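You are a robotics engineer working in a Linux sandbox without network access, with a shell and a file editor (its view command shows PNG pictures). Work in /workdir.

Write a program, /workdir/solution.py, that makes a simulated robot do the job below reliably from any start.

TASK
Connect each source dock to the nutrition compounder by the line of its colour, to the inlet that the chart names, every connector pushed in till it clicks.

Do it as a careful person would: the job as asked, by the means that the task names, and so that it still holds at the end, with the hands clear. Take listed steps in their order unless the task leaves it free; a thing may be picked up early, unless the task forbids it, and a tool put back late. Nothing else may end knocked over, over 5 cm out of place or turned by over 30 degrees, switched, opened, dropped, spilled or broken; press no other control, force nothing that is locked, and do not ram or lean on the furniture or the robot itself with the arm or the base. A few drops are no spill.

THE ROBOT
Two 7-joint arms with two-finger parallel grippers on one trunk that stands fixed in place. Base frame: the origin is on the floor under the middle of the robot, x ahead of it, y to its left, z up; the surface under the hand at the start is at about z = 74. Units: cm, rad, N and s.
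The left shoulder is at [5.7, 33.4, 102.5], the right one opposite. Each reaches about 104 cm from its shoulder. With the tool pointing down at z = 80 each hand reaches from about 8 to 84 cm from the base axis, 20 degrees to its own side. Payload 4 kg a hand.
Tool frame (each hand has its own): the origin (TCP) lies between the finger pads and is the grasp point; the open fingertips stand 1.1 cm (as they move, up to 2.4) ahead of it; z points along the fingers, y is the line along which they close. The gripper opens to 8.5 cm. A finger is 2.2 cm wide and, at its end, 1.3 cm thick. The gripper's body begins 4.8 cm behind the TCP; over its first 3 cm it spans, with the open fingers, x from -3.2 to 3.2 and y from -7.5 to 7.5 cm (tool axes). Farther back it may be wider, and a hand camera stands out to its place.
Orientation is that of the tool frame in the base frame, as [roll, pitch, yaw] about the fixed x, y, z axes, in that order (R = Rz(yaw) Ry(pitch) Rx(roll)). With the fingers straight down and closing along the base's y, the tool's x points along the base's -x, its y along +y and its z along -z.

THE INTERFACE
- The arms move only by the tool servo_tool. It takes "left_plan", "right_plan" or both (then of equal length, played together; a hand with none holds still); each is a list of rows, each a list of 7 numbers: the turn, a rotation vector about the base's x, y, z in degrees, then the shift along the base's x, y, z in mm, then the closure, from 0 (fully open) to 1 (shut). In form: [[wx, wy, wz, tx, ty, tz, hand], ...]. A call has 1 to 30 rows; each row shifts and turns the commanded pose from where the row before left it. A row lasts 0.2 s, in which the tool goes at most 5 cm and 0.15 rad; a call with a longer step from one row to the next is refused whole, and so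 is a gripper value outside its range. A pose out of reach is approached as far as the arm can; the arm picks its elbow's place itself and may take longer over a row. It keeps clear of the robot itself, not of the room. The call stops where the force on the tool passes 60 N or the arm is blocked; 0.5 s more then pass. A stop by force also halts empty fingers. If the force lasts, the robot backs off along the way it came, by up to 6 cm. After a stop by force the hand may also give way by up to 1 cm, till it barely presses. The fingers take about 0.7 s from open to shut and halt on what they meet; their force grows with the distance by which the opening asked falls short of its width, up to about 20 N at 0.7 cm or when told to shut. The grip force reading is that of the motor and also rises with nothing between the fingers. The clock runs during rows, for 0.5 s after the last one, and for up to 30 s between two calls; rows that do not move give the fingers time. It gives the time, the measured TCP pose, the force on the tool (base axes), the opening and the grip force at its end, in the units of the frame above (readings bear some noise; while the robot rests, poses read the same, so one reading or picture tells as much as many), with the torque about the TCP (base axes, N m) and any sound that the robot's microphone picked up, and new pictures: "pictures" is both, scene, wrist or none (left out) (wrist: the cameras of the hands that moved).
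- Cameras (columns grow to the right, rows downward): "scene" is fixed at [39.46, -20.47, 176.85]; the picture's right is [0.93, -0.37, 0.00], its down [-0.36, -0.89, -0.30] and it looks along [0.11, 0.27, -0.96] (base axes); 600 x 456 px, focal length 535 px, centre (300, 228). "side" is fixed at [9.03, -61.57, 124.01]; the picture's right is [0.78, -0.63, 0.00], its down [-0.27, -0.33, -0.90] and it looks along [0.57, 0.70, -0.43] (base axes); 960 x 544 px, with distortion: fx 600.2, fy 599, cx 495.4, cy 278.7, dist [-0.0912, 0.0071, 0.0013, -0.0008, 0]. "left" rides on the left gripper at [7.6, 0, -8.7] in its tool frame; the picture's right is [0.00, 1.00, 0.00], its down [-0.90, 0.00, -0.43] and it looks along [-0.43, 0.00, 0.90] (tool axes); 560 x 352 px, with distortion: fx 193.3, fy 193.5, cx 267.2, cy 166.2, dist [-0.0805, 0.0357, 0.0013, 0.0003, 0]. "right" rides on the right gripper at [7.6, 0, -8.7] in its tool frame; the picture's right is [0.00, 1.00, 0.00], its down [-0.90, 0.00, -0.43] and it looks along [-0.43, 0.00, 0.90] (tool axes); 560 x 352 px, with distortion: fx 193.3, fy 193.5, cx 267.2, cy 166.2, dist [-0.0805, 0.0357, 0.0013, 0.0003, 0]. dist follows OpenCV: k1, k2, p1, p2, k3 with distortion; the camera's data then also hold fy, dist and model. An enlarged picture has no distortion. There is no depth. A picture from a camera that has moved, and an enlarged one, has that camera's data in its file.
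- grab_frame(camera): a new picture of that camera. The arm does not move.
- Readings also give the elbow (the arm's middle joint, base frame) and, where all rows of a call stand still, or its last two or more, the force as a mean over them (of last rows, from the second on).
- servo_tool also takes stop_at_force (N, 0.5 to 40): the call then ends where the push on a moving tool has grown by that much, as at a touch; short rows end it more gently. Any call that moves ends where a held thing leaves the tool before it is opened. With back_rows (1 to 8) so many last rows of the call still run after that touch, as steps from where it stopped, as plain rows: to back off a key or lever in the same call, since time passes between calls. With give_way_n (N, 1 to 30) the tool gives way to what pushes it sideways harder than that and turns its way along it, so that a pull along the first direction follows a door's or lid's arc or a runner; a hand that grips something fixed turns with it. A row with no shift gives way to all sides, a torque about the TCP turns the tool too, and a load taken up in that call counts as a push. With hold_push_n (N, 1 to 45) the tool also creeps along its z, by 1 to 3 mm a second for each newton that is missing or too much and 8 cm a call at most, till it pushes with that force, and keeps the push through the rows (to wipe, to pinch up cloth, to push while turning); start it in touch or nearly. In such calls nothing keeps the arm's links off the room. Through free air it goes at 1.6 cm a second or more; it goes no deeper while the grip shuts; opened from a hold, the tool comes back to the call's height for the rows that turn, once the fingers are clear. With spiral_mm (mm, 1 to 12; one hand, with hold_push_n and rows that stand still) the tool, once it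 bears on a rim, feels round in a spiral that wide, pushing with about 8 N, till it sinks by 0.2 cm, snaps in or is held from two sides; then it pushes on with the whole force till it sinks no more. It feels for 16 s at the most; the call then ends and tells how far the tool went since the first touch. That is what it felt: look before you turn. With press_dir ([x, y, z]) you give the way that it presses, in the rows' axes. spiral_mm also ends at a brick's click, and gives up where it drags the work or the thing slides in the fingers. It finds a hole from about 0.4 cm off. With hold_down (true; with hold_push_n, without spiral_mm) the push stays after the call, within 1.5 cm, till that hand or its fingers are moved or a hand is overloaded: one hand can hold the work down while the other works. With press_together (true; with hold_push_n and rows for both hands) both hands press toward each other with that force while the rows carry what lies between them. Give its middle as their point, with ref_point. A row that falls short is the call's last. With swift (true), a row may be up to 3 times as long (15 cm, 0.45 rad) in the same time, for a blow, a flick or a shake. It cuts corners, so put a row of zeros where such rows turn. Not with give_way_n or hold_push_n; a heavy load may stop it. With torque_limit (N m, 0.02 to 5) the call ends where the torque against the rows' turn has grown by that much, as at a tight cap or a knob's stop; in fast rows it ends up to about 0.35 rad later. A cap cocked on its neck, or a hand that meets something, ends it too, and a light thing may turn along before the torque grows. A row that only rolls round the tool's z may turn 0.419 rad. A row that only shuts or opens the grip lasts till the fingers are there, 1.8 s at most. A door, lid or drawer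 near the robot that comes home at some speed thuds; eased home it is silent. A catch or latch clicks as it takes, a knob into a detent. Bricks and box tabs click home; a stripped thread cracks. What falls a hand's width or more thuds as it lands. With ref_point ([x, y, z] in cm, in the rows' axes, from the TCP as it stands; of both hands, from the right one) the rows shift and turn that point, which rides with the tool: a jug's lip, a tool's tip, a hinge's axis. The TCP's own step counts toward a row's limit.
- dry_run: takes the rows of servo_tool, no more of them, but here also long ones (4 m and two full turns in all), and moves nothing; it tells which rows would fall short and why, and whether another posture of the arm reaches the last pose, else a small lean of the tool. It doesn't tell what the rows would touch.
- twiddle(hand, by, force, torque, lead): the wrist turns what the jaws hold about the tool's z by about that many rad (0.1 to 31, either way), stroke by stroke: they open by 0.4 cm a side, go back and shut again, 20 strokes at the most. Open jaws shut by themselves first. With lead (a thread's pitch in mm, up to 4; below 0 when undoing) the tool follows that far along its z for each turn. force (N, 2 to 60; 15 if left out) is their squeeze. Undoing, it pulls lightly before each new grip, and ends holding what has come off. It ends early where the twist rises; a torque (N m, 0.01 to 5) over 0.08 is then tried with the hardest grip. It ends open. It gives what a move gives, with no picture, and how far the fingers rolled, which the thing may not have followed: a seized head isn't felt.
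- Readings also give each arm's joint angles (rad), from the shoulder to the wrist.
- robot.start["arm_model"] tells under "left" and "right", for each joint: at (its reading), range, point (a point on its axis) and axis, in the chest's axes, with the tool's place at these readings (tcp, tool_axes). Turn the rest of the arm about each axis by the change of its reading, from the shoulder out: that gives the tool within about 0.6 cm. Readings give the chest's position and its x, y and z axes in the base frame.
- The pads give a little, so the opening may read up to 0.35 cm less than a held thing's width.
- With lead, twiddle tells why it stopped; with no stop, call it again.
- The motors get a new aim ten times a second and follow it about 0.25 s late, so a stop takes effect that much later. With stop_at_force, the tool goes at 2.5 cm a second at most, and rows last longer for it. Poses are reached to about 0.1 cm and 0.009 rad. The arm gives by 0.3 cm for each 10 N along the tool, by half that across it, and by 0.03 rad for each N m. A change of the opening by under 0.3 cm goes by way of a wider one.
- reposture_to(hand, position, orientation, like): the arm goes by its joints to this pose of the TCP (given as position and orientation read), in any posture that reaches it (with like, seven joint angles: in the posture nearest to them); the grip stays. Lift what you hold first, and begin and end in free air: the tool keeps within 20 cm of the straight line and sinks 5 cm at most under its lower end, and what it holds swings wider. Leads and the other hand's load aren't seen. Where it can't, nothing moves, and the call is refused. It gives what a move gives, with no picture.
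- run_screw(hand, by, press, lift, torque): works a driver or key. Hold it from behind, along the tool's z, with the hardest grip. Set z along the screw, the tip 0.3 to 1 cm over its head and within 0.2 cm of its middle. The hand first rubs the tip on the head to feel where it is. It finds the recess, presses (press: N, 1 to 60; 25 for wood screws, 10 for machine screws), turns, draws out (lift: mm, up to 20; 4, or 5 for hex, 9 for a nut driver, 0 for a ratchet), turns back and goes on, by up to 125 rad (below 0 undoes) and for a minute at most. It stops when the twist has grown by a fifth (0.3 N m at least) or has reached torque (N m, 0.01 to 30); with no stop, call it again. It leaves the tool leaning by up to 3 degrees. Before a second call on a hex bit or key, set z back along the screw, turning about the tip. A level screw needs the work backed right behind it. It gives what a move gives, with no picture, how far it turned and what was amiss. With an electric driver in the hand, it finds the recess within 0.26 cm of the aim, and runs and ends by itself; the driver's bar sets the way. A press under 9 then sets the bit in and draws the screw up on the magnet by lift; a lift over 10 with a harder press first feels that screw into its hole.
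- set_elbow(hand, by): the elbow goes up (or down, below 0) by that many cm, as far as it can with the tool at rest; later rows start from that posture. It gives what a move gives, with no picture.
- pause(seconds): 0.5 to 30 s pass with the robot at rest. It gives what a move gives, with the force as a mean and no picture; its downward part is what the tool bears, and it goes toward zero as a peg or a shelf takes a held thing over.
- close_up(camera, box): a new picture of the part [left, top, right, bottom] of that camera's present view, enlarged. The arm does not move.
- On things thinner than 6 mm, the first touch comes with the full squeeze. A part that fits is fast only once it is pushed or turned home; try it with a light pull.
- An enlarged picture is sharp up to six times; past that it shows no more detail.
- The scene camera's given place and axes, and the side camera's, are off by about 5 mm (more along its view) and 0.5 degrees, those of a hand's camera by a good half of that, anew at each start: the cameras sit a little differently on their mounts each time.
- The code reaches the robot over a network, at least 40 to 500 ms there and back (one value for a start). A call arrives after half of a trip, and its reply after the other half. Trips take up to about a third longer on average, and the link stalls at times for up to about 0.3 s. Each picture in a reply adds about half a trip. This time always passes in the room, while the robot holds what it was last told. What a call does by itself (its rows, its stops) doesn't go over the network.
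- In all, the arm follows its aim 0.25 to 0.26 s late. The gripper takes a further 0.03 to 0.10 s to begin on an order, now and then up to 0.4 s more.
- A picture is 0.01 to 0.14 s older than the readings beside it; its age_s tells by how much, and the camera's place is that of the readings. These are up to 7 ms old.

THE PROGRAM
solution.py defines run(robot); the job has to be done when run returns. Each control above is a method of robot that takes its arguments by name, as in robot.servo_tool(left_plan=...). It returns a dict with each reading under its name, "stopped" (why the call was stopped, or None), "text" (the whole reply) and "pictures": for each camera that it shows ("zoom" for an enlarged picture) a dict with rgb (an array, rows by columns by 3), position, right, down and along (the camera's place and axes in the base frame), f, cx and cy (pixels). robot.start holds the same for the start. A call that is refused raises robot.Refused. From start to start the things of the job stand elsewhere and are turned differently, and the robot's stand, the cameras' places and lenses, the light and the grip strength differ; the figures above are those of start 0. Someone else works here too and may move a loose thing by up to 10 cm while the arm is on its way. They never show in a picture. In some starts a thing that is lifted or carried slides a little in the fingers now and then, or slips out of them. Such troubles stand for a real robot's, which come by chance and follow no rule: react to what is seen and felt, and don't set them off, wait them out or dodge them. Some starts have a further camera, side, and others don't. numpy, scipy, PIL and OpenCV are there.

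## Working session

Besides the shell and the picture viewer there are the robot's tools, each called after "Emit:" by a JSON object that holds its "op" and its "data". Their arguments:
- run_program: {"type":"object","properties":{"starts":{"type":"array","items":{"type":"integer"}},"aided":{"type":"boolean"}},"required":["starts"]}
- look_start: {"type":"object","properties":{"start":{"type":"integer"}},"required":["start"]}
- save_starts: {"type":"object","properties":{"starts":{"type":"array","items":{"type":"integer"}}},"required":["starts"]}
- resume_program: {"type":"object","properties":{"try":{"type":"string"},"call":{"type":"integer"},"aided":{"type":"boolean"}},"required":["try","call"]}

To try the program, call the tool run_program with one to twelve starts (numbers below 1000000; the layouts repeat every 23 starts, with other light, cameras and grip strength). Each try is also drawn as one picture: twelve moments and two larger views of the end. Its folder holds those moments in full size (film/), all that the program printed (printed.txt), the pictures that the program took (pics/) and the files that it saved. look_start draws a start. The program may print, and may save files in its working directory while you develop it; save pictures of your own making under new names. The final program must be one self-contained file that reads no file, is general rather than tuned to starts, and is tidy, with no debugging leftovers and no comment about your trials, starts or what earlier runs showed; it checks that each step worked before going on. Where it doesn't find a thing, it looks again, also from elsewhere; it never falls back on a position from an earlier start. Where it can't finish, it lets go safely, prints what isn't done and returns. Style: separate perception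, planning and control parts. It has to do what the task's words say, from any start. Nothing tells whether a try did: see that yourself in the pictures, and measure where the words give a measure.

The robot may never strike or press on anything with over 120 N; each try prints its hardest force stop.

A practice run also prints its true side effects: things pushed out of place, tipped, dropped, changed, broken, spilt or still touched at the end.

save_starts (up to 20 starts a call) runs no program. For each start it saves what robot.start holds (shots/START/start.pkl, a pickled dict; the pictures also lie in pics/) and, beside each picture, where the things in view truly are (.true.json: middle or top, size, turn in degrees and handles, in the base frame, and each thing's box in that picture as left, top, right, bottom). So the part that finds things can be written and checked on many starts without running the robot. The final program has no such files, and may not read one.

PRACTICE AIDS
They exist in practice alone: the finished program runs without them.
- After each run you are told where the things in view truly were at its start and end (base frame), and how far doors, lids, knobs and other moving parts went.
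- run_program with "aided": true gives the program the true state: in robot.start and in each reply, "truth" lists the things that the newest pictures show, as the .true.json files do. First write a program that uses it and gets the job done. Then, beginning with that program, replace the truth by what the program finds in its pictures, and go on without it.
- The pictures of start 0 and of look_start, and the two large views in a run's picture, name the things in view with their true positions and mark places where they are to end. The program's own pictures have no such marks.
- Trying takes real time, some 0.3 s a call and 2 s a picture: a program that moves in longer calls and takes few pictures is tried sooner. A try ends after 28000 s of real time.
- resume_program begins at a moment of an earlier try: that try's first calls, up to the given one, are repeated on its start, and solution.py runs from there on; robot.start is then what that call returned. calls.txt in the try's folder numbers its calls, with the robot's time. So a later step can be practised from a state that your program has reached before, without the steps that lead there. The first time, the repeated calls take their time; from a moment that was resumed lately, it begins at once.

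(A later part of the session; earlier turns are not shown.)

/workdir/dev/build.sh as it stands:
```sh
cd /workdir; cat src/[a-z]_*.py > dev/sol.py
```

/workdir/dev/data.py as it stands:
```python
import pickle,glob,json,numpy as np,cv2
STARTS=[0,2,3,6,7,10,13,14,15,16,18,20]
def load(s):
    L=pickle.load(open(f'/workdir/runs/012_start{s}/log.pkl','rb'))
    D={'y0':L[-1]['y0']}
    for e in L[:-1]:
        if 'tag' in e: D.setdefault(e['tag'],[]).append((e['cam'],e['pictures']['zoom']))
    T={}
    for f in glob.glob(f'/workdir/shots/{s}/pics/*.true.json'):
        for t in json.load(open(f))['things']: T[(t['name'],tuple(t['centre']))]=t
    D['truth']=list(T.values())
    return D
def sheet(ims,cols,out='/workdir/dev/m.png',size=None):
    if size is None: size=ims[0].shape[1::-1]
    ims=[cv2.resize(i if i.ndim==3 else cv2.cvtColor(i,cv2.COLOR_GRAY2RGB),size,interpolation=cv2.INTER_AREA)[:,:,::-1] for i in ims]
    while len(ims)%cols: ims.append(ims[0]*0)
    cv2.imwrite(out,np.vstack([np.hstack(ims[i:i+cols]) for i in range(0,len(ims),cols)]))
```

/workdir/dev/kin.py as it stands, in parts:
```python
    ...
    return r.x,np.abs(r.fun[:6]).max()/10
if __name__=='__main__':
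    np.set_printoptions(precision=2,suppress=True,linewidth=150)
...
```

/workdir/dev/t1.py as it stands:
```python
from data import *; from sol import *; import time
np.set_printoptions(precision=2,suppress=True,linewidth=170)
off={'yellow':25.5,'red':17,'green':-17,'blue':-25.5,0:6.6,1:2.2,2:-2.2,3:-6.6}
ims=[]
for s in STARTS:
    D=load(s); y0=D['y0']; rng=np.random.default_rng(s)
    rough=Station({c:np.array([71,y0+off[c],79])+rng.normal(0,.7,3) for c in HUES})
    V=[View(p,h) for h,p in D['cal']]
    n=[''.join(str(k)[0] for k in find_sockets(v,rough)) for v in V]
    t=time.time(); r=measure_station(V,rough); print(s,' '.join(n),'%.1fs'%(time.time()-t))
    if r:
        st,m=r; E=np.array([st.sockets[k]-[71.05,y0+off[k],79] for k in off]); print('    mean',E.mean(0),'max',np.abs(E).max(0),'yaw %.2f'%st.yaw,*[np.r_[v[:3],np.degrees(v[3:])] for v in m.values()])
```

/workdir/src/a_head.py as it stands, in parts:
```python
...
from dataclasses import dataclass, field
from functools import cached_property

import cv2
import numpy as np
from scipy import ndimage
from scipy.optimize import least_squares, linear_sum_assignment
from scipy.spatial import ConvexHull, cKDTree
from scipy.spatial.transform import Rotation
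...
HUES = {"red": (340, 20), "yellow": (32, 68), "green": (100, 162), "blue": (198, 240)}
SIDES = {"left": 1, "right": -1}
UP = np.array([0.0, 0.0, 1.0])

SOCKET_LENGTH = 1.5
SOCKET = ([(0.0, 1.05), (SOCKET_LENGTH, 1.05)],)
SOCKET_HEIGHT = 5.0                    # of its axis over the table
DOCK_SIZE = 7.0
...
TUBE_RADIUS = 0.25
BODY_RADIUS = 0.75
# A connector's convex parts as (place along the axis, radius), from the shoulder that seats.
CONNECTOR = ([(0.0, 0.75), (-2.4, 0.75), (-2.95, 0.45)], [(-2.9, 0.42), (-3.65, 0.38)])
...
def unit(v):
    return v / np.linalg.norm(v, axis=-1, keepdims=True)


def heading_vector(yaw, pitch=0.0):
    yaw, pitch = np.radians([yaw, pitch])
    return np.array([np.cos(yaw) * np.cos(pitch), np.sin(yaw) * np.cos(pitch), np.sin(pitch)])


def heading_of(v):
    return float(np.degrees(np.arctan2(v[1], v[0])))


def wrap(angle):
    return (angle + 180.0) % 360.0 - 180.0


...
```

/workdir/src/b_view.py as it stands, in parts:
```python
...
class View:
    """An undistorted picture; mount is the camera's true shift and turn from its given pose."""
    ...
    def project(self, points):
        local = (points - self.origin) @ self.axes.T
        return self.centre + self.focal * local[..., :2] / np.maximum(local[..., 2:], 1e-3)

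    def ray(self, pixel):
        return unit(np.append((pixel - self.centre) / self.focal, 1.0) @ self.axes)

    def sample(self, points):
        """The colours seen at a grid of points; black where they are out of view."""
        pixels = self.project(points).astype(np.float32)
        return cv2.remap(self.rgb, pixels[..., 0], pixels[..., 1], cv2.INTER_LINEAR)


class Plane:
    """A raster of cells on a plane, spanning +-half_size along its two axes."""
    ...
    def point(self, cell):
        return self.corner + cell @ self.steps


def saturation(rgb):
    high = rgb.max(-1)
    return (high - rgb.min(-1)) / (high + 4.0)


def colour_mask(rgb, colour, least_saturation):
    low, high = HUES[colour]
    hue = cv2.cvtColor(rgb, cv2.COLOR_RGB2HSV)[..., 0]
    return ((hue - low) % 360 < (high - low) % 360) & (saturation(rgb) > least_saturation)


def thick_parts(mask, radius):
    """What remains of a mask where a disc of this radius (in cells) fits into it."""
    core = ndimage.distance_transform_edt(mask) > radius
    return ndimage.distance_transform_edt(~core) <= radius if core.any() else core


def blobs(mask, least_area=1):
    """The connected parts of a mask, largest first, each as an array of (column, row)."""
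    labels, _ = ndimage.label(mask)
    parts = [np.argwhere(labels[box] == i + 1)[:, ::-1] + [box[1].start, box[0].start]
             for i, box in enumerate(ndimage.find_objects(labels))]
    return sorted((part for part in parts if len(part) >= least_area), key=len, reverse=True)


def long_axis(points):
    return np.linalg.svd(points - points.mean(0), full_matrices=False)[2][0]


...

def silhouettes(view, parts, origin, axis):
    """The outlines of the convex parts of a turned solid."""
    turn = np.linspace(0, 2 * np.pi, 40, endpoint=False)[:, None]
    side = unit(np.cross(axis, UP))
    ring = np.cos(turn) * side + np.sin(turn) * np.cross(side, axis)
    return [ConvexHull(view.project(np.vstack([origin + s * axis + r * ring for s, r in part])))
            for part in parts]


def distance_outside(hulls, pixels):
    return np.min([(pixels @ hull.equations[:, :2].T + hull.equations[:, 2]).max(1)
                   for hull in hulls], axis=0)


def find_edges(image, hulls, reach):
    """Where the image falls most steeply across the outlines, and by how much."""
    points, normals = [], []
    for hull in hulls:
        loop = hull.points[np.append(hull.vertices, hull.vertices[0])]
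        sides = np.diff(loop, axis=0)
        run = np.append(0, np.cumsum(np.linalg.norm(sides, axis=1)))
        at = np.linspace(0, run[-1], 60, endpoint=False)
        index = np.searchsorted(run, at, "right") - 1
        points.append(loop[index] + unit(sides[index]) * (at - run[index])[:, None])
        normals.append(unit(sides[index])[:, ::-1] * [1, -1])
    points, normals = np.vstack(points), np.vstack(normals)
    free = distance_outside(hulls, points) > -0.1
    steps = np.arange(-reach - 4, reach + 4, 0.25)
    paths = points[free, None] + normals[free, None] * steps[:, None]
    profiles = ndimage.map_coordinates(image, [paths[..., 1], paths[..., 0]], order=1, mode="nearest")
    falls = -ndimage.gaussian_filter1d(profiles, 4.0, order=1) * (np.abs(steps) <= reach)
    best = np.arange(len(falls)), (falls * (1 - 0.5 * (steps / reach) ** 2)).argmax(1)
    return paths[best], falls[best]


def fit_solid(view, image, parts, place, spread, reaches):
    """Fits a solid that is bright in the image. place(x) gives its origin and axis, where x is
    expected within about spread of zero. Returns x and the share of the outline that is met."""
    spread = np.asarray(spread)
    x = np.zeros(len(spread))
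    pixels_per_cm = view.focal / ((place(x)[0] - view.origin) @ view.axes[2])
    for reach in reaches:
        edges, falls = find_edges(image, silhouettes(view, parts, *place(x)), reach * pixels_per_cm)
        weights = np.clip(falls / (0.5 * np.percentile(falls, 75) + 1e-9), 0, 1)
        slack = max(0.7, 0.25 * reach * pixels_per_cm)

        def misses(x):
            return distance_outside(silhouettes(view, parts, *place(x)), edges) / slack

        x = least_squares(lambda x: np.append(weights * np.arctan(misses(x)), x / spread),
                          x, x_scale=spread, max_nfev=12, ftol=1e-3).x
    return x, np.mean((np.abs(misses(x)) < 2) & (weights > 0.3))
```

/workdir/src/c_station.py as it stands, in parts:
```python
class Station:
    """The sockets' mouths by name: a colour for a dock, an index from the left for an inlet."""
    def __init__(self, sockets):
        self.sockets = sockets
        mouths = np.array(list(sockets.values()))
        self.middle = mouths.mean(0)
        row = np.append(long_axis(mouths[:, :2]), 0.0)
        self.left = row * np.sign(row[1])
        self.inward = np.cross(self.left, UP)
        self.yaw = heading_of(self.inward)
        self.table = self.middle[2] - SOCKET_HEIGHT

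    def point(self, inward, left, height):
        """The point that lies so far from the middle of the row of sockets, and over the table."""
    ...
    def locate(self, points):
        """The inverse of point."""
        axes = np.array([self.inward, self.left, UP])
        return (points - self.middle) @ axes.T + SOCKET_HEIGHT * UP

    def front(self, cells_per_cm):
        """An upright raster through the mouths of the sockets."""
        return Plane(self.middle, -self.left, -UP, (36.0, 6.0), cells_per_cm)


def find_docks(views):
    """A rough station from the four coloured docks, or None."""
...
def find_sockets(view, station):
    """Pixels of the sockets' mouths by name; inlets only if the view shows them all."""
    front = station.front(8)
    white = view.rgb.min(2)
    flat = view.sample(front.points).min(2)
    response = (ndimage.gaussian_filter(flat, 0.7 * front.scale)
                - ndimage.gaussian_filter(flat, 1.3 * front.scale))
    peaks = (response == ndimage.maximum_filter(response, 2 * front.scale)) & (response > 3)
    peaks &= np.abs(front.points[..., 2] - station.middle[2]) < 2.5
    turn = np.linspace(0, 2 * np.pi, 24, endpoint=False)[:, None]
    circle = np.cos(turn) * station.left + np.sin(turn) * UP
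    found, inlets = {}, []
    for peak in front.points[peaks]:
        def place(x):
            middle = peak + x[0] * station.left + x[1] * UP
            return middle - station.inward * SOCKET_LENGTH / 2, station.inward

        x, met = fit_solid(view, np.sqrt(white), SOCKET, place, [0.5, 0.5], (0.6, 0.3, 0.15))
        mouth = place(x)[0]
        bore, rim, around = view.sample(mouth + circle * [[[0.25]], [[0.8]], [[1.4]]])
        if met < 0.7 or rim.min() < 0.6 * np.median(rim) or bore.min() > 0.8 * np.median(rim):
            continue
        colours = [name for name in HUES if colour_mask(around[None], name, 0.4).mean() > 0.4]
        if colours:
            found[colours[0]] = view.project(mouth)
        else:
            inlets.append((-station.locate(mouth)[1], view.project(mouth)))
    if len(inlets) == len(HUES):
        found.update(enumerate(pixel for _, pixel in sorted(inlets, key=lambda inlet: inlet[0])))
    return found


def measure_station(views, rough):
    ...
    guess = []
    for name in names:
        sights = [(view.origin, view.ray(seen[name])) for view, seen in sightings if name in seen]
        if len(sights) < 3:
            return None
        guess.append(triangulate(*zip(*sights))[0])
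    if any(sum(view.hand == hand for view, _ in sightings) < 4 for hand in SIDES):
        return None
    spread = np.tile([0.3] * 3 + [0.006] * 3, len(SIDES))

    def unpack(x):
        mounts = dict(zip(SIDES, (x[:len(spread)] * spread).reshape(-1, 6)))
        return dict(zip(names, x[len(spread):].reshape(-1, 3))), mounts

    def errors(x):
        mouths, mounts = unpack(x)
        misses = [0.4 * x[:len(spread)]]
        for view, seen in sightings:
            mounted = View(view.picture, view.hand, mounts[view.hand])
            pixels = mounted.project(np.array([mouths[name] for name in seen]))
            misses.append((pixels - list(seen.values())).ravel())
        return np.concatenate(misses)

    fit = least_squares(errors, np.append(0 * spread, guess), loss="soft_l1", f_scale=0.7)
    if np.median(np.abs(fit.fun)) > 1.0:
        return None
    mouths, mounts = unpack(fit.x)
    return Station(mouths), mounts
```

```bash
cd /workdir/dev; cat > t4.py <<'EOF'
from data import *; from sol import *; import os
np.set_printoptions(precision=2,suppress=True,linewidth=170)
off={'yellow':25.5,'red':17,'green':-17,'blue':-25.5,0:6.6,1:2.2,2:-2.2,3:-6.6}
if not os.path.exists('sight.pkl'):
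    S={}
    for s in STARTS:
        D=load(s); y0=D['y0']; rough=Station({c:np.array([71,y0+off[c],79]) for c in HUES})
        S[s]=(y0,[({k:v for k,v in p.items() if k!='rgb'},h,find_sockets(View(p,h),rough)) for h,p in D['cal']])
    pickle.dump(S,open('sight.pkl','wb'))
S=pickle.load(open('sight.pkl','rb'))
names=list(off)
for mode in ('free','focal','line','true'):
  out=[]
  for s,(y0,V) in S.items():
    T=np.array([[71.0,y0+off[k],79] for k in names]); sp=np.tile([.25,.25,.45,.005,.005,.005,.01 if mode=='focal' else 1e-6],2)
    def pts(x):
        d=x[14:].reshape(-1,3)
        if mode=='true': return T+d*1e-9
        if mode=='line': return T+np.c_[d[0,0]+d[1,0]*T[:,1]/25,d[:,1],d[0,2]+0*T[:,1]]
        return T+d
    def res(x):
        m=(x[:14]*sp).reshape(2,7); P=pts(x); o=[.25*x[:14],x[14:]*1e-4]
        for p,h,f in V:
            if not f: continue
            mm=m[int(h=='right')]; v=View(dict(p,f=p['f']*(1+mm[6])),h,mm[:6]); o.append((v.project(P[[names.index(k) for k in f]])-list(f.values())).ravel())
        return np.concatenate(o)
    r=least_squares(res,np.zeros(14+24),loss='cauchy',f_scale=.5); E=pts(r.x)-T
    out.append([*E.mean(0),*np.abs(E).max(0),np.median(np.abs(r.fun[38:])),np.abs(r.fun[38:]).max(),*(100*(r.x[:14]*sp)[[6,13]])])
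  out=np.array(out); print(mode,'mean',out.mean(0),'\n   std',out.std(0),'\n   max',np.abs(out).max(0))
p=S[0][1][0][0]; print(p)
EOF
python3 t4.py
```

```text
free mean [-0.04  0.01  0.03  0.14  0.12  0.12  0.1  65.5  -0.    0.  ] 
   std [ 0.06  0.05  0.05  0.05  0.05  0.06  0.02 45.56  0.    0.  ] 
   max [  0.14   0.07   0.09   0.22   0.24   0.27   0.12 143.05   0.     0.  ]
focal mean [-0.04  0.    0.03  0.13  0.12  0.12  0.1  65.62 -0.27  0.08] 
   std [ 0.05  0.04  0.05  0.05  0.04  0.07  0.02 45.54  0.68  0.39] 
   max [  0.13   0.07   0.09   0.21   0.24   0.26   0.13 143.04   1.48   0.86]
line mean [-0.04  0.    0.03  0.12  0.11  0.05  0.11 65.47 -0.    0.  ] 
   std [ 0.05  0.04  0.05  0.05  0.06  0.03  0.02 45.5   0.    0.  ] 
   max [  0.14   0.07   0.1    0.17   0.26   0.1    0.15 142.98   0.     0.  ]
true mean [ 0.    0.    0.    0.    0.    0.    0.18 65.64  0.    0.  ] 
   std [ 0.    0.    0.    0.    0.    0.    0.03 45.5   0.    0.  ] 
   max [  0.     0.     0.     0.     0.     0.     0.23 143.35   0.     0.  ]
{'position': array([47.03, 14.86, 87.97]), 'right': array([-0.  ,  1.  , -0.01]), 'down': array([0.22, 0.01, 0.98]), 'along': array([ 0.98, -0.  , -0.22]), 'f': 319.9, 'cx': 284.0, 'cy': 217.5, 'age_s': 0.016}
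```

```bash
cd /workdir/dev; cat > t5.py <<'EOF'
exec(open('t4.py').read().split('for mode')[0])
print([list(S[0][1][0][0][k]) for k in ('position','right','down','along')])
A=[]
for s,(y0,V) in S.items():
    T=np.array([[71.0,y0+off[k],79] for k in names]); sp=np.tile([.25,.25,.45,.005,.005,.005],2)
    def res(x):
        m=(x[:12]*sp).reshape(2,6); P=T+x[12:].reshape(-1,3); o=[.15*x[:12]]
        for p,h,f in V:
            v=View(p,h,m[int(h=='right')]); o.append((v.project(P[[names.index(k) for k in f]])-list(f.values())).ravel())
        return np.concatenate(o)
    r=least_squares(res,np.zeros(12+24),loss='cauchy',f_scale=.3); A.append(r.x[12:].reshape(-1,3))
    lab=[(i,k) for i,(p,h,f) in enumerate(V) for k in f]; e=r.fun[12:].reshape(-1,2)
    print(s,[(l,round(float(np.hypot(*x)),1)) for l,x in zip(lab,e) if np.hypot(*x)>.7])
A=np.array(A); print(A.mean(0).T); print(A.std(0).T); print((A-A.mean(1,keepdims=True)).std(0).T)
EOF
python3 t5.py
```

```text
[[np.float64(47.03), np.float64(14.86), np.float64(87.97)], [np.float64(-0.0019), np.float64(1.0), np.float64(-0.0093)], [np.float64(0.216), np.float64(0.0094), np.float64(0.9763)], [np.float64(0.9764), np.float64(-0.0002), np.float64(-0.216)]]
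0 [((1, 3), 71.5), ((2, 0), 0.7), ((2, 1), 0.8)]
2 [((1, 3), 70.4), ((7, 'blue'), 0.8)]
3 [((6, 0), 72.7)]
6 [((1, 'yellow'), 0.7), ((1, 3), 71.4), ((5, 0), 0.8), ((8, 'green'), 0.7), ((8, 'blue'), 1.1), ((8, 3), 0.7), ((9, 3), 0.7)]
7 [((4, 'yellow'), 0.7), ((4, 1), 0.8), ((4, 2), 0.8), ((4, 3), 0.8)]
10 [((1, 'green'), 34.3), ((1, 3), 72.4)]
13 [((1, 3), 71.8)]
14 [((1, 3), 143.1)]
15 []
16 [((1, 0), 0.9), ((1, 1), 1.1), ((1, 2), 1.3), ((1, 3), 72.6), ((3, 'yellow'), 1.1)]
18 [((1, 'yellow'), 1.0)]
20 [((1, 3), 142.9)]
[[-0.05 -0.06 -0.05 -0.03 -0.03 -0.04 -0.04 -0.03]
 [ 0.01  0.01  0.   -0.01  0.01  0.01  0.01  0.  ]
 [ 0.08  0.06  0.01  0.    0.03  0.02  0.02  0.  ]]
[[0.12 0.09 0.09 0.11 0.09 0.07 0.07 0.06]
 [0.12 0.09 0.05 0.07 0.07 0.06 0.05 0.04]
 [0.07 0.06 0.06 0.07 0.06 0.06 0.06 0.06]]
[[0.07 0.04 0.08 0.12 0.05 0.04 0.03 0.04]
 [0.09 0.06 0.06 0.08 0.03 0.02 0.02 0.03]
 [0.06 0.04 0.04 0.06 0.02 0.01 0.02 0.03]]
```

```bash
cd /workdir; python3 - <<'EOF'
s=open('/workdir/src/b_view.py').read()
a=s.index('def silhouettes'); b=s.index('def fit_solid')
s=s[:a]+'''def silhouettes(view, parts, origin, axis):
    """The outline of each convex part of a turned solid, as corners and outward side normals."""
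    side = unit(np.array([axis[1], -axis[0], 0.0]))
    ring = CIRCLE @ np.array([side, unit(UP - axis[2] * axis)])
    outlines = []
    for part in parts:
        pixels = view.project(np.vstack([origin + s * axis + r * ring for s, r in part]))
        corners = pixels[cv2.convexHull(pixels.astype(np.float32), returnPoints=False)[:, 0]]
        outlines.append((corners, unit(np.roll(corners, -1, 0) - corners)[:, ::-1] * [1, -1]))
    return outlines


def distance_outside(outlines, pixels):
    return np.min([(pixels @ normals.T - (corners * normals).sum(1)).max(1)
                   for corners, normals in outlines], axis=0)


def find_edges(image, outlines, reach):
    """Where the image falls most steeply across the outlines, and by how much."""
    steps = np.arange(-reach - 4, reach + 4, 0.25)
    paths = []
    for corners, normals in outlines:
        loop = np.vstack([corners, corners[0]])
        run = np.append(0, np.cumsum(np.linalg.norm(np.diff(loop, axis=0), axis=1)))
        at = np.linspace(0, run[-1], 60, endpoint=False)
        points = np.column_stack([np.interp(at, run, values) for values in loop.T])
        across = normals[np.searchsorted(run, at, "right") - 1]
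        free = distance_outside(outlines, points) > -0.1
        paths.append(points[free, None] + across[free, None] * steps[:, None])
    paths = np.vstack(paths)
    profiles = ndimage.map_coordinates(image, [paths[..., 1], paths[..., 0]], order=1, mode="nearest")
    falls = -ndimage.gaussian_filter1d(profiles, 4.0, order=1) * (np.abs(steps) <= reach)
    best = np.arange(len(falls)), (falls * (1 - 0.5 * (steps / reach) ** 2)).argmax(1)
    return paths[best], falls[best]


'''+s[b:]
open('/workdir/src/b_view.py','w').write(s)
s=open('/workdir/src/a_head.py').read()
s=s.replace('UP = np.array([0.0, 0.0, 1.0])\n','UP = np.array([0.0, 0.0, 1.0])\nCIRCLE = np.array([(np.cos(a), np.sin(a)) for a in np.radians(np.arange(0, 360, 10))])\n').replace('import ConvexHull, cKDTree','import cKDTree').replace('(0.0, 1.05), (SOCKET_LENGTH, 1.05)','(0.0, 1.07), (SOCKET_LENGTH, 1.07)').replace('from functools import cached_property\n','from functools import cached_property\nfrom itertools import product\n')
open('/workdir/src/a_head.py','w').write(s)
s=open('/workdir/src/c_station.py').read()
s=s.replace('''    turn = np.linspace(0, 2 * np.pi, 24, endpoint=False)[:, None]
    circle = np.cos(turn) * station.left + np.sin(turn) * UP
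    found, inlets = {}, []
    for peak in front.points[peaks]:
''','''    circle = CIRCLE @ np.array([station.left, UP])
    found, inlets = {}, []
    for peak in front.points[peaks]:
        inside, outside = view.sample(peak + circle * [[[0.7]], [[1.7]]]).min(2)
        if np.percentile(outside, 60) > 0.6 * np.median(inside):
            continue

''').replace('''    if len(inlets) == len(HUES):
        found.update(enumerate(pixel for _, pixel in sorted(inlets, key=lambda inlet: inlet[0])))
''','''    inlets.sort(key=lambda inlet: inlet[0])
    if len(inlets) == len(HUES) and np.ptp(np.diff([place for place, _ in inlets])) < 0.8:
        found.update(enumerate(pixel for _, pixel in inlets))
''').replace('np.tile([0.3] * 3 + [0.006] * 3, len(SIDES))','np.tile([0.25, 0.25, 0.45, 0.005, 0.005, 0.005], len(SIDES))').replace('[0.4 * x[:len(spread)]]','[0.2 * x[:len(spread)]]').replace('loss="soft_l1", f_scale=0.7)','loss="soft_l1", f_scale=0.3)')
s+='''def glyph_shape(ink, cells):
    """A glyph resampled so that its size and slant don't matter, as a unit vector."""
    middle, spread = cells.mean(0), np.cov(cells.T)
    slant = spread[0, 1] / spread[1, 1]
    across, down = np.meshgrid(*[np.linspace(-2.2, 2.2, 22)] * 2)
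    rows = down * np.sqrt(spread[1, 1])
    columns = across * np.sqrt(spread[0, 0] - slant * spread[0, 1]) + slant * rows
    shape = ndimage.map_coordinates(ink, [rows + middle[1], columns + middle[0]], order=1).ravel()
    return unit(shape - shape.mean())


def inlet_numerals(views, station):
    """The shape of the light numeral over each inlet, or None."""
    shapes = []
    for index in range(len(HUES)):
        middle = station.sockets[index] + SOCKET_LENGTH * station.inward + 2.4 * UP
        view = max(views, key=lambda view: unit(middle - view.origin) @ station.inward)
        ink = view.sample(Plane(middle, -station.left, -UP, (1.6, 1.35), 16).points).min(2)
        found = blobs(ink > np.percentile(ink, [10, 95]).mean(), 100)
        if not found:
            return None
        shapes.append(glyph_shape(ink, found[0]))
    return np.array(shapes)


def chart_labels(rgb):
    """The cells of the chart's labels by colour: four blobs alike, one under the other."""
    options = [blobs(ndimage.binary_fill_holes(colour_mask(rgb, colour, 0.3)), 300)[:4]
               for colour in HUES]

    def unlikeness(labels):
        middles = np.array([cells.mean(0) for cells in labels])
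        length = np.mean([np.ptp(cells[:, 0]) for cells in labels])
        return np.ptp(middles[:, 0]) / length + np.ptp(np.log([len(cells) for cells in labels]))

    best = min(product(*options), key=unlikeness, default=None)
    return dict(zip(HUES, best)) if best and unlikeness(best) < 0.9 else None


def row_numeral(rgb, label):
    """The shape of the dark glyph that follows the first word to the right of a label, or None."""
    along = long_axis(label.astype(float))
    along *= np.sign(along[0])
    down = np.array([-along[1], along[0]])
    offsets = label - label.mean(0)
    height, end = np.ptp(offsets @ down), (offsets @ along).max()
    columns, rows = np.meshgrid(np.arange(200) / 40, np.arange(-22, 23) / 40)
    cells = label.mean(0) + (end + height * columns[..., None]) * along + height * rows[..., None] * down
    strip = cv2.remap(rgb.max(2), cells.astype(np.float32), None, cv2.INTER_LINEAR)
    ink = np.median(strip[:, :120]) - strip
    glyphs = [glyph for glyph in blobs(ink > 0.5 * np.percentile(ink[:, :120], 98))
              if 15 < np.ptp(glyph[:, 1]) < 36]
    glyphs.sort(key=lambda glyph: glyph[:, 0].min())
    for before, glyph in zip(glyphs, glyphs[1:]):
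        size, start = np.ptp(glyph[:, 1]), glyph[:, 0].min()
        if start - before[:, 0].max() > 0.3 * size and start - glyphs[0][:, 0].min() > 2.5 * size:
            return glyph_shape(ink, glyph)
    return None


def read_chart(view, station, numerals):
    """The inlet that the chart names for each colour, by matching numerals; or None."""
    behind = Plane(station.point(22, 0, 17), -station.left, -UP, (32, 20), 14)
    rgb = view.sample(behind.points)
    labels = chart_labels(rgb)
    if labels is None or numerals is None:
        return None
    shapes = [row_numeral(rgb, label) for label in labels.values()]
    if any(shape is None for shape in shapes):
        return None
    likeness = np.array(shapes) @ numerals.T
    inlets = likeness.argmax(1)
    if len(set(inlets)) < len(inlets) or likeness.max(1).min() < 0.6:
        return None
    return dict(zip(labels, inlets.tolist()))


'''
open('/workdir/src/c_station.py','w').write(s)
EOF
sh dev/build.sh; cd dev; cat >> t1.py <<'EOF'
        N=inlet_numerals(V,st); ims+=[(n.reshape(22,22)*1200+128).clip(0,255).astype('u1') for n in N]
        for h,p in D['chart']:
            v=View(p,h,m[h]); rgb=v.sample(Plane(st.point(22,0,17),-st.left,-UP,(32,20),14).points); L=chart_labels(rgb)
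            sh=[row_numeral(rgb,l) for l in L.values()] if L else [None]*4
            ims+=[(n.reshape(22,22)*1200+128).clip(0,255).astype('u1') if n is not None else np.zeros((22,22),'u1') for n in sh]
            if all(x is not None for x in sh): K=np.sort(np.array(sh)@N.T,1); print('   ',read_chart(v,st,N),K[:,-1].min().round(2),(K[:,-1]-K[:,-2]).min().round(2))
            else: print('    FAIL',L is None)
        pickle.dump((st.sockets,m),open(f'cal{s}.pkl','wb'))
sheet(ims,24,size=(44,44))
EOF
python3 t1.py | cut -c1-110
```

```text
0 yr0123 yr yr0123 yr0123 yr0123 gb0123 gb gb0123 bg0123 gb0123 7.0s
    mean [-0.1   0.07  0.06] max [0.13 0.09 0.16] yaw 0.11 [ 0.12 -0.05  0.29 -0.25 -0.09 -0.03] [-0.06  0.01 
    None 0.59 0.06
    None 0.54 0.08
2 yr0123 r yr0123 yr0123 r0123 gb0123 gb gb0123 gb0123 gb0123 6.1s
    mean [-0.01 -0.04  0.05] max [0.17 0.25 0.09] yaw 0.16 [-0.04 -0.02 -0.05  0.02 -0.22  0.02] [ 0.19  0.26 
    None 0.76 0.06
    None 0.76 0.05
3 yr0123 yr yr0123 yr0123 yr0123 gb0123 gb gb gb0123 gb0123 7.5s
    mean [-0.14 -0.09  0.08] max [0.21 0.21 0.1 ] yaw 0.18 [-0.24  0.08 -0.23 -0.09  0.03  0.26] [-0.38  0.22 
    {'red': 2, 'yellow': 1, 'green': 0, 'blue': 3} 0.83 0.04
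    {'red': 2, 'yellow': 1, 'green': 0, 'blue': 3} 0.78 0.03
6 yr0123 yr yr0123 yr0123 yr0123 gb0123 gb gb0123 gb0123 gb0123 7.2s
    mean [-0.03 -0.02  0.05] max [0.13 0.05 0.18] yaw -0.19 [ 0.1   0.15  0.04 -0.51  0.21  0.05] [0.09 0.17 0
    None 0.64 0.01
    None 0.67 0.04
7 yr0123 yr yr0123 yr0123 yr0123 gb0123 gb gb0123 gb0123 gb0123 7.6s
    mean [-0.11  0.06 -0.06] max [0.27 0.13 0.13] yaw -0.17 [ 0.22 -0.3  -0.46  0.12  0.05 -0.51] [ 0.46 -0.07
    None 0.51 0.02
    None 0.53 0.02
10 yr0123 yr yr0123 yr0123 yr0123 gb0123 gb b0123 bg0123 gb0123 5.3s
    mean [-0.07  0.07  0.06] max [0.19 0.09 0.16] yaw -0.19 [ 0.08 -0.01  0.31 -0.2  -0.15 -0.15] [ 0.3   0.31
    None 0.71 0.14
    None 0.71 0.16
13 yr0123 yr yr0123 yr0123 yr0123 gb0123 gb gb0123 gb0123 gb0123 4.2s
    mean [-0.12 -0.06 -0.04] max [0.2  0.13 0.08] yaw 0.15 [-0.06  0.28  0.03 -0.08  0.02  0.2 ] [-0.19  0.03 
    {'red': 2, 'yellow': 1, 'green': 0, 'blue': 3} 0.75 0.01
    {'red': 2, 'yellow': 1, 'green': 0, 'blue': 3} 0.79 0.01
14 yr0123 rg yr yr0123 yr0123 gb0123 gb gb gb0123 gb0123 6.2s
    mean [-0.1   0.06 -0.02] max [0.22 0.18 0.11] yaw 0.07 [-0.15 -0.07 -0.36  0.3   0.02 -0.14] [ 0.03  0.13 
    None 0.65 0.02
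    None 0.66 0.01
15 yr0123 r yr0123 yr0123 r0123 gb0123 gb gb0123 gb0123 gb0123 8.0s
    mean [-0.05  0.03 -0.02] max [0.17 0.23 0.19] yaw -0.23 [ 0.23  0.05 -0.32 -0.22 -0.28 -0.14] [ 0.04 -0.21
    None 0.61 0.01
    None 0.59 0.0
16 yr0123 yr yr0123 yr0123 yr0123 bg0123 gb gb0123 gb0123 bg0123 5.6s
    mean [0.03 0.06 0.08] max [0.17 0.11 0.24] yaw -0.31 [ 0.63  0.13  0.3  -0.06  0.72 -0.04] [ 0.41 -0.01 -0
    {'red': 2, 'yellow': 1, 'green': 0, 'blue': 3} 0.72 0.04
    {'red': 2, 'yellow': 1, 'green': 0, 'blue': 3} 0.81 0.1
18 yr0123 yr yr0123 yr0123 yr0123 gb0123 gb gb0123 gb0123 gb0123 5.8s
    mean [-0.14 -0.06  0.04] max [0.24 0.11 0.11] yaw 0.24 [-0.13  0.05  0.24  0.27 -0.06 -0.15] [-0.03 -0.19 
    None 0.8 0.06
    None 0.57 0.02
20 yr0123 yr yr0123 yr0123 yr0123 gb0123 gb gb gb0123 gb0123 4.9s
    mean [-0.21 -0.02  0.  ] max [0.27 0.14 0.07] yaw 0.06 [-0.06 -0.2  -0.6  -0.27 -0.07 -0.09] [ 0.02  0.06 
    None 0.59 0.01
    None 0.61 0.08
```

View /workdir/dev/m.png

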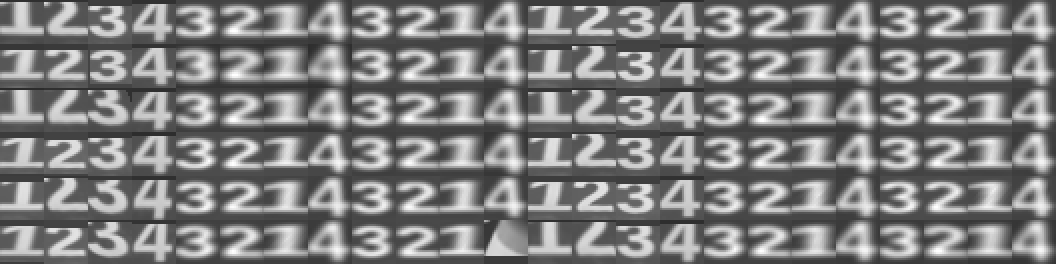

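```bash
cd /workdir; python3 - <<'EOF'
s=open('/workdir/src/c_station.py').read()
s=s.replace('+ 2.4 * UP','+ 2.75 * UP').replace('(1.6, 1.35), 16','(1.6, 1.45), 16').replace('np.percentile(outside, 60) > 0.6 *','np.percentile(outside, 60) > 0.75 *').replace('[0.2 * x[:len(spread)]]','[0.4 * x[:len(spread)]]')
s=s.replace("shapes.append(glyph_shape(ink, found[0]))","shapes.append(glyph_shape(ndimage.gaussian_filter(ink, 2.0), found[0]))")
open('/workdir/src/c_station.py','w').write(s)
EOF
sh dev/build.sh; cd dev; python3 t1.py | cut -c1-75 | sed "s/{'red': 2, 'yellow': 1, 'green': 0, 'blue': 3}/ok/" | paste - - - - | cut -f2-; python3 - <<'EOF'
from data import *; from sol import *
for s in STARTS:
    D=load(s); V=[View(p,h) for h,p in D['survey']]; st=find_docks([V[0],V[3]])
    print(s,D['y0'],None if st is None else (st.middle.round(1),round(st.yaw,1)),end='; ')
EOF
```

```text
    mean [-0.1   0.07  0.06] max [0.13 0.1  0.14] yaw 0.10 [ 0.12 -0.07  0.	    ok 0.87 0.07	    ok 0.92 0.14
    mean [-0.01 -0.05  0.05] max [0.17 0.24 0.09] yaw 0.11 [-0.   -0.02 -0.	    ok 0.88 0.1	    ok 0.87 0.09
    mean [-0.14 -0.08  0.08] max [0.22 0.21 0.09] yaw 0.18 [-0.23  0.07 -0.	    ok 0.88 0.0	    ok 0.91 0.09
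    mean [-0.03 -0.01  0.04] max [0.11 0.04 0.15] yaw -0.14 [ 0.07  0.12  0	    ok 0.91 0.1	    ok 0.87 0.08
    mean [-0.11  0.07 -0.06] max [0.23 0.13 0.13] yaw -0.13 [ 0.23 -0.27 -0	    ok 0.85 0.05	    ok 0.84 0.05
    mean [-0.07  0.06  0.06] max [0.18 0.08 0.14] yaw -0.19 [ 0.09 -0.03  0	    ok 0.88 0.08	    ok 0.9 0.12
    mean [-0.12 -0.06 -0.04] max [0.2  0.13 0.08] yaw 0.16 [-0.06  0.28  0.	    ok 0.93 0.15	    ok 0.93 0.12
    mean [-0.09  0.06 -0.02] max [0.22 0.17 0.09] yaw 0.08 [-0.13 -0.02 -0.	    ok 0.95 0.15	    ok 0.94 0.13
    mean [-0.05  0.03 -0.02] max [0.2  0.21 0.2 ] yaw -0.23 [ 0.25  0.03 -0	    ok 0.87 0.1	    ok 0.88 0.1
    mean [0.03 0.05 0.08] max [0.13 0.1  0.24] yaw -0.25 [ 0.55  0.11  0.26	    ok 0.95 0.15	    ok 0.94 0.14
    mean [-0.14 -0.06  0.04] max [0.23 0.11 0.11] yaw 0.21 [-0.11  0.07  0.	    ok 0.89 0.06	    FAIL False
    mean [-0.2  -0.03  0.03] max [0.24 0.13 0.07] yaw 0.05 [-0.05 -0.19 -0.	    ok 0.82 0.02	    ok 0.82 0.02
0 5.0 (array([69.3,  4.6, 78.9]), 0.9); 2 -5.0 None; 3 -10.0 None; 6 0.0 (array([70.1, -0.1, 77.9]), 1.2); 7 -5.0 None; 10 -10.0 None; 13 5.0 (array([69.3,  4.7, 78.6]), -0.2); 14 -10.0 None; 15 10.0 None; 16 5.0 (array([69.3,  5.4, 78. ]), -0.9); 18 -5.0 None; 20 -10.0 None; 
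```

```bash
cd /workdir; python3 - <<'EOF'
s=open('/workdir/src/c_station.py').read()
a=s.index('def chart_labels'); b=s.index('def row_numeral'); c=s.index('def read_chart')
s=s[:a]+'''def chart_labels(view, station):
    """An upright picture of what is behind the station, the cells of the chart's labels in it
    by colour (four blobs alike, one under the other) and the chart's middle; or None."""
    behind = Plane(station.point(22, 0, 17), -station.left, -UP, (32, 20), 16)
    rgb = view.sample(behind.points)
    options = [blobs(ndimage.binary_fill_holes(colour_mask(rgb, colour, 0.3)), 300)[:4]
               for colour in HUES]

    def unlikeness(labels):
        middles = np.array([cells.mean(0) for cells in labels])
        length = np.mean([np.ptp(cells[:, 0]) for cells in labels])
        return np.ptp(middles[:, 0]) / length + np.ptp(np.log([len(cells) for cells in labels]))

    best = min(product(*options), key=unlikeness, default=None)
    if best is None or unlikeness(best) > 0.9:
        return None
    middle = np.mean([cells[cells[:, 0].argmax()] for cells in best], axis=0)
    return rgb, dict(zip(HUES, best)), behind.point(middle)


'''+s[b:c]+'''def read_chart(view, station, numerals):
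    """The inlet that the chart names for each colour, by matching numerals; or None."""
    chart = chart_labels(view, station)
    if chart is None:
        return None
    rgb, labels, _ = chart
    shapes = [row_numeral(rgb, label) for label in labels.values()]
    if any(shape is None for shape in shapes):
        return None
    likeness = np.array(shapes) @ numerals.T
    rows = range(len(labels))
    best, second = sorted(permutations(rows), key=lambda order: -likeness[rows, order].sum())[:2]
    if likeness[rows, best].min() < 0.65 or (likeness[rows, best] - likeness[rows, second]).sum() < 0.1:
        return None
    return dict(zip(labels, best))


'''
s=s.replace('''        self.table = self.middle[2] - SOCKET_HEIGHT
''','''        self.table = self.middle[2] - SOCKET_HEIGHT
        self.half_width = np.abs(self.locate(mouths)[:, 1]).max() + DOCK_SIZE / 2
''')
s=s.replace('''    def front(self''','''    def lateral(self, name):
        return self.locate(self.sockets[name])[1]

    def front(self''')
open('/workdir/src/c_station.py','w').write(s)
s=open('/workdir/src/a_head.py').read()
s=s.replace('import product','import permutations, product').replace('import least_squares, linear_sum_assignment','import least_squares')
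open('/workdir/src/a_head.py','w').write(s)
s=open('/workdir/src/b_view.py').read()
s=s.replace('''    def ray(self, pixel):
        return unit(np.append((pixel - self.centre) / self.focal, 1.0) @ self.axes)
''','''    def ray(self, pixels):
        return unit((pixels - self.centre) / self.focal @ self.axes[:2] + self.axes[2])

    def at_height(self, pixels, z):
        rays = self.ray(pixels)
        return self.origin + rays * (z - self.origin[2]) / np.minimum(rays[..., 2:], -1e-3)

    def pixels_per_cm(self, points):
        return self.focal / ((points - self.origin) @ self.axes[2])
''').replace('''    pixels_per_cm = view.focal / ((place(x)[0] - view.origin) @ view.axes[2])
''','''    pixels_per_cm = view.pixels_per_cm(place(x)[0])
''')
s=s.replace('''def thick_parts''','''def colourfulness(rgb, colour):
    return saturation(rgb) * colour_mask(rgb, colour, 0.0)


def thick_parts''')
open('/workdir/src/b_view.py','w').write(s)
EOF
cat > src/d_lines.py <<'EOF'
@dataclass
class Connector:
    shoulder: np.ndarray
    axis: np.ndarray
    score: float = 0.0

    @property
    def middle(self):
        return self.shoulder - BODY_LENGTH / 2 * self.axis


@dataclass
class Line:
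    """What is seen of a line: its points, taken to lie on the table, and its loose connectors."""
    points: np.ndarray
    connectors: list
    covered: bool


def on_open_table(view, station, points):
    """Which points lie on the work surface and are not behind the station in this view."""
    where, eye = station.locate(points), station.locate(view.origin)
    share = (SOCKET_LENGTH - eye[0]) / np.maximum(where[..., 0] - eye[0], 1e-3)
    passing = (eye[1] + share * (where[..., 1] - eye[1])) * np.sign(where[..., 1])
    beside = np.minimum(passing, np.abs(where[..., 1])) > station.half_width + 0.6
    within = (np.abs(where[..., 1]) < 70) & (where[..., 0] > -52) & (where[..., 0] < 20)
    return within & ((where[..., 0] < SOCKET_LENGTH - 0.5) | beside)


def guess_connector(view, image, middle):
    """The lying connector near a point that best explains the colours around it."""
    probes = np.array([(s, t, 1 / 6) for s in (-0.9, 0, 0.9) for t in (-0.5, 0.5)]
                      + [(s, t, -1 / 10) for s in (-0.9, 0, 0.9) for t in (-1.15, 1.15)]
                      + [(2.7, t, -1 / 6) for t in (-0.3, 0, 0.3)]
                      + [(s, 0, 1 / 6) for s in (-2.0, -2.6, -3.2)]
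                      + [(-2.9, t, -1 / 10) for t in (-0.8, 0.8)])
    axes = CIRCLE @ np.eye(3)[:2]
    across = unit(np.cross(axes, middle - view.origin))
    shifts = np.linspace(-0.9, 0.9, 7)
    along = (shifts[:, None] + probes[:, 0])[:, None, :, None] * axes[:, None]
    pixels = view.project(middle + along + probes[:, 1, None] * across[:, None])
    scores = ndimage.map_coordinates(image, [pixels[..., 1], pixels[..., 0]], order=1) @ probes[:, 2]
    shift, turn = np.unravel_index(scores.argmax(), scores.shape)
    return Connector(middle + (shifts[shift] + BODY_LENGTH / 2) * axes[turn], axes[turn], scores.max())


def fit_lying(view, image, guess):
    def place(x):
        axis = heading_vector(heading_of(guess.axis) + x[2])
        return guess.middle + [x[0], x[1], 0] + BODY_LENGTH / 2 * axis, axis

    x, met = fit_solid(view, image, CONNECTOR, place, [0.4, 0.4, 15], (0.5, 0.25, 0.12))
    return Connector(*place(x), guess.score * met)


def find_connectors(view, station, colour, mask):
    """The connectors of a colour that lie on the table in a view."""
    image = colourfulness(view.rgb, colour)
    thickness = ndimage.gaussian_filter(ndimage.distance_transform_edt(mask), 1.0)
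    pixels = np.argwhere(mask & (thickness == ndimage.maximum_filter(thickness, 5)))[:, ::-1]
    middles = view.at_height(pixels, station.table + BODY_RADIUS)
    radii = thickness[pixels[:, 1], pixels[:, 0]] / view.pixels_per_cm(middles)
    plugs = view.project(np.array(list(station.sockets.values())) - BODY_LENGTH / 2 * station.inward)
    free = cKDTree(plugs).query(pixels)[0] > 2.0 * view.pixels_per_cm(middles)
    middles = middles[free & (radii > 0.5) & (radii < 1.6) & on_open_table(view, station, middles)]
    guesses = [guess_connector(view, mask.astype(float), middle) for middle in middles]
    return [fit_lying(view, image, guess) for guess in distinct(guesses) if guess.score > 0.9]


def distinct(connectors):
    """The best of each group of sightings of the same connector."""
    kept = []
    for connector in sorted(connectors, key=lambda connector: -connector.score):
        if all(np.linalg.norm(connector.middle - other.middle) > 1.4 for other in kept):
            kept.append(connector)
    return kept


def count_cuts(mask, others):
    """How often a line is cut in two by other lines lying across it."""
    joined, _ = ndimage.label(ndimage.binary_dilation(mask | others, iterations=2))
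    homes = [joined[piece[0, 1], piece[0, 0]] for piece in blobs(ndimage.binary_dilation(mask), 30)]
    return len(homes) - len(set(homes))


def find_lines(views, station):
    """The lines by colour, as some views show them."""
    sightings = {colour: [] for colour in HUES}
    for view in views:
        masks, points = {}, {}
        for colour in HUES:
            mask = colour_mask(view.rgb, colour, 0.22) & (view.rgb.max(2) > 30)
            pixels = np.vstack([np.empty((0, 2), int), *blobs(mask, 12)])
            seen = view.at_height(pixels, station.table + TUBE_RADIUS)
            keep = on_open_table(view, station, seen)
            masks[colour] = np.zeros_like(mask)
            masks[colour][pixels[keep, 1], pixels[keep, 0]] = True
            points[colour] = seen[keep]
        everything = np.any(list(masks.values()), axis=0)
        for colour, mask in masks.items():
            cells = np.unique(np.round(points[colour] * 5), axis=0) / 5
            sightings[colour].append(Line(cells, find_connectors(view, station, colour, mask),
                                          count_cuts(mask, everything) > 0))
    lines = {}
    for colour, parts in sightings.items():
        fullest = max(parts, key=lambda part: len(np.unique(np.round(part.points / 2), axis=0)))
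        connectors = distinct([one for part in parts for one in part.connectors if one.score > 0.5])
        lines[colour] = Line(np.vstack([part.points for part in parts]), connectors[:2], fullest.covered)
    return lines


EOF
sed -i 's/^BODY_RADIUS = 0.75/BODY_RADIUS = 0.75\nBODY_LENGTH = 2.7/' src/a_head.py
sh dev/build.sh; cd dev; cat > t6.py <<'EOF'
from data import *; from sol import *; import time
np.set_printoptions(precision=2,suppress=True,linewidth=170)
ims=[]; COL={'red':(255,60,60),'yellow':(255,230,0),'green':(0,220,0),'blue':(70,130,255)}
def draw(L,st,k=3.2):
    im=np.zeros((int(60*k),int(130*k),3),'u1'); f=lambda P:((np.array([65,12])-st.locate(P)[...,1::-1])*k).round().astype(int)
    for c,l in L.items():
        for u in f(l.points): cv2.circle(im,tuple(map(int,u)),0,COL[c],-1)
        for n in l.connectors: cv2.arrowedLine(im,tuple(map(int,f(n.middle))),tuple(map(int,f(n.middle+5*n.axis))),(255,255,255),1,tipLength=.3)
    cv2.putText(im,'cov '+''.join(c[0] for c,l in L.items() if l.covered),(2,12),0,.45,(255,255,255)); return im
if __name__=='__main__':
  for s in STARTS:
    D=load(s); so,m=pickle.load(open(f'cal{s}.pkl','rb')); st=Station(so); t=time.time()
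    L=find_lines([View(p,h,m[h]) for h,p in D['survey']],st); o=[]
    for c,l in L.items():
        T=[t_ for t_ in D['truth'] if t_['name']==c+' connector']
        for n in l.connectors:
            ctr=n.shoulder-.95*n.axis; x=min(T,key=lambda t:np.linalg.norm(t['centre']-ctr)); e=ctr-x['centre']
            o.append(f"{c[0]}{np.hypot(*e[:2]):.1f}/{wrap(heading_of(n.axis)-x['yaw']-90):.0f}/{n.score:.1f}")
    print(s,'%.1fs'%(time.time()-t),len(o),' '.join(o)); ims.append(draw(L,st))
  sheet(ims,3)
EOF
python3 t6.py
```

```text
0 6.8s 8 r0.2/-1/1.5 r0.1/-0/1.5 y0.1/2/1.5 y0.4/2/1.4 g0.1/1/1.4 g0.1/-0/1.3 b0.3/-1/1.5 b0.3/2/1.5
2 6.9s 8 r0.1/0/1.5 r0.4/0/1.4 y0.1/3/1.5 y0.2/5/1.5 g0.1/0/1.5 g0.1/-0/1.3 b0.1/-1/1.5 b0.1/-0/1.5
3 7.4s 8 r0.2/2/1.5 r0.4/-1/1.5 y0.5/1/1.5 y0.2/-1/1.5 g0.3/-8/1.4 g0.1/1/1.3 b0.5/0/1.5 b0.6/1/1.4
6 5.9s 8 r0.1/-0/1.5 r0.2/-2/1.5 y0.5/-0/1.5 y0.4/-2/1.5 g0.2/0/1.5 g0.1/1/1.3 b0.5/1/1.5 b0.7/0/1.4
7 6.4s 8 r0.3/0/1.5 r0.3/1/1.4 y0.1/0/1.5 y0.0/-1/1.5 g0.1/-0/1.5 g0.0/-1/1.4 b0.3/1/1.5 b0.3/1/1.5
10 6.2s 8 r0.3/0/1.4 r0.1/-0/1.4 y0.0/-1/1.5 y0.3/1/1.4 g0.1/-2/1.4 g0.0/-1/1.3 b0.2/-1/1.5 b0.3/1/1.5
13 6.3s 8 r0.2/1/1.5 r0.3/-0/1.5 y0.3/-1/1.5 y0.4/5/1.5 g0.1/-0/1.4 g0.2/-1/1.2 b0.2/-1/1.5 b0.3/-0/1.4
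14 6.9s 8 r0.1/0/1.4 r0.1/3/1.4 y0.3/-1/1.5 y0.2/-2/1.5 g0.2/-2/1.4 g0.2/-0/1.3 b0.2/-0/1.5 b0.1/1/1.5
15 6.5s 8 r0.2/-0/1.5 r0.2/-3/1.5 y0.4/-0/1.5 y0.3/2/1.4 g0.2/1/1.4 g0.6/-0/1.3 b0.4/1/1.5 b0.3/0/1.4
16 6.8s 8 r0.4/-4/1.5 r0.5/-1/1.5 y0.2/-0/1.5 y0.3/-1/1.4 g0.3/-2/1.5 g0.3/-2/1.4 b0.4/-1/1.5 b0.3/1/1.5
18 8.1s 8 r0.4/-2/1.5 r0.4/0/1.4 y0.5/1/1.4 y0.4/-0/1.4 g0.1/-1/1.5 g0.2/-1/1.5 b0.2/-2/1.5 b0.5/-0/1.3
20 8.5s 8 r0.6/0/1.4 r0.4/1/1.4 y0.1/1/1.5 y0.5/4/1.4 g0.1/-1/1.4 g0.0/1/1.4 b0.1/0/1.5 b0.3/1/1.5
```

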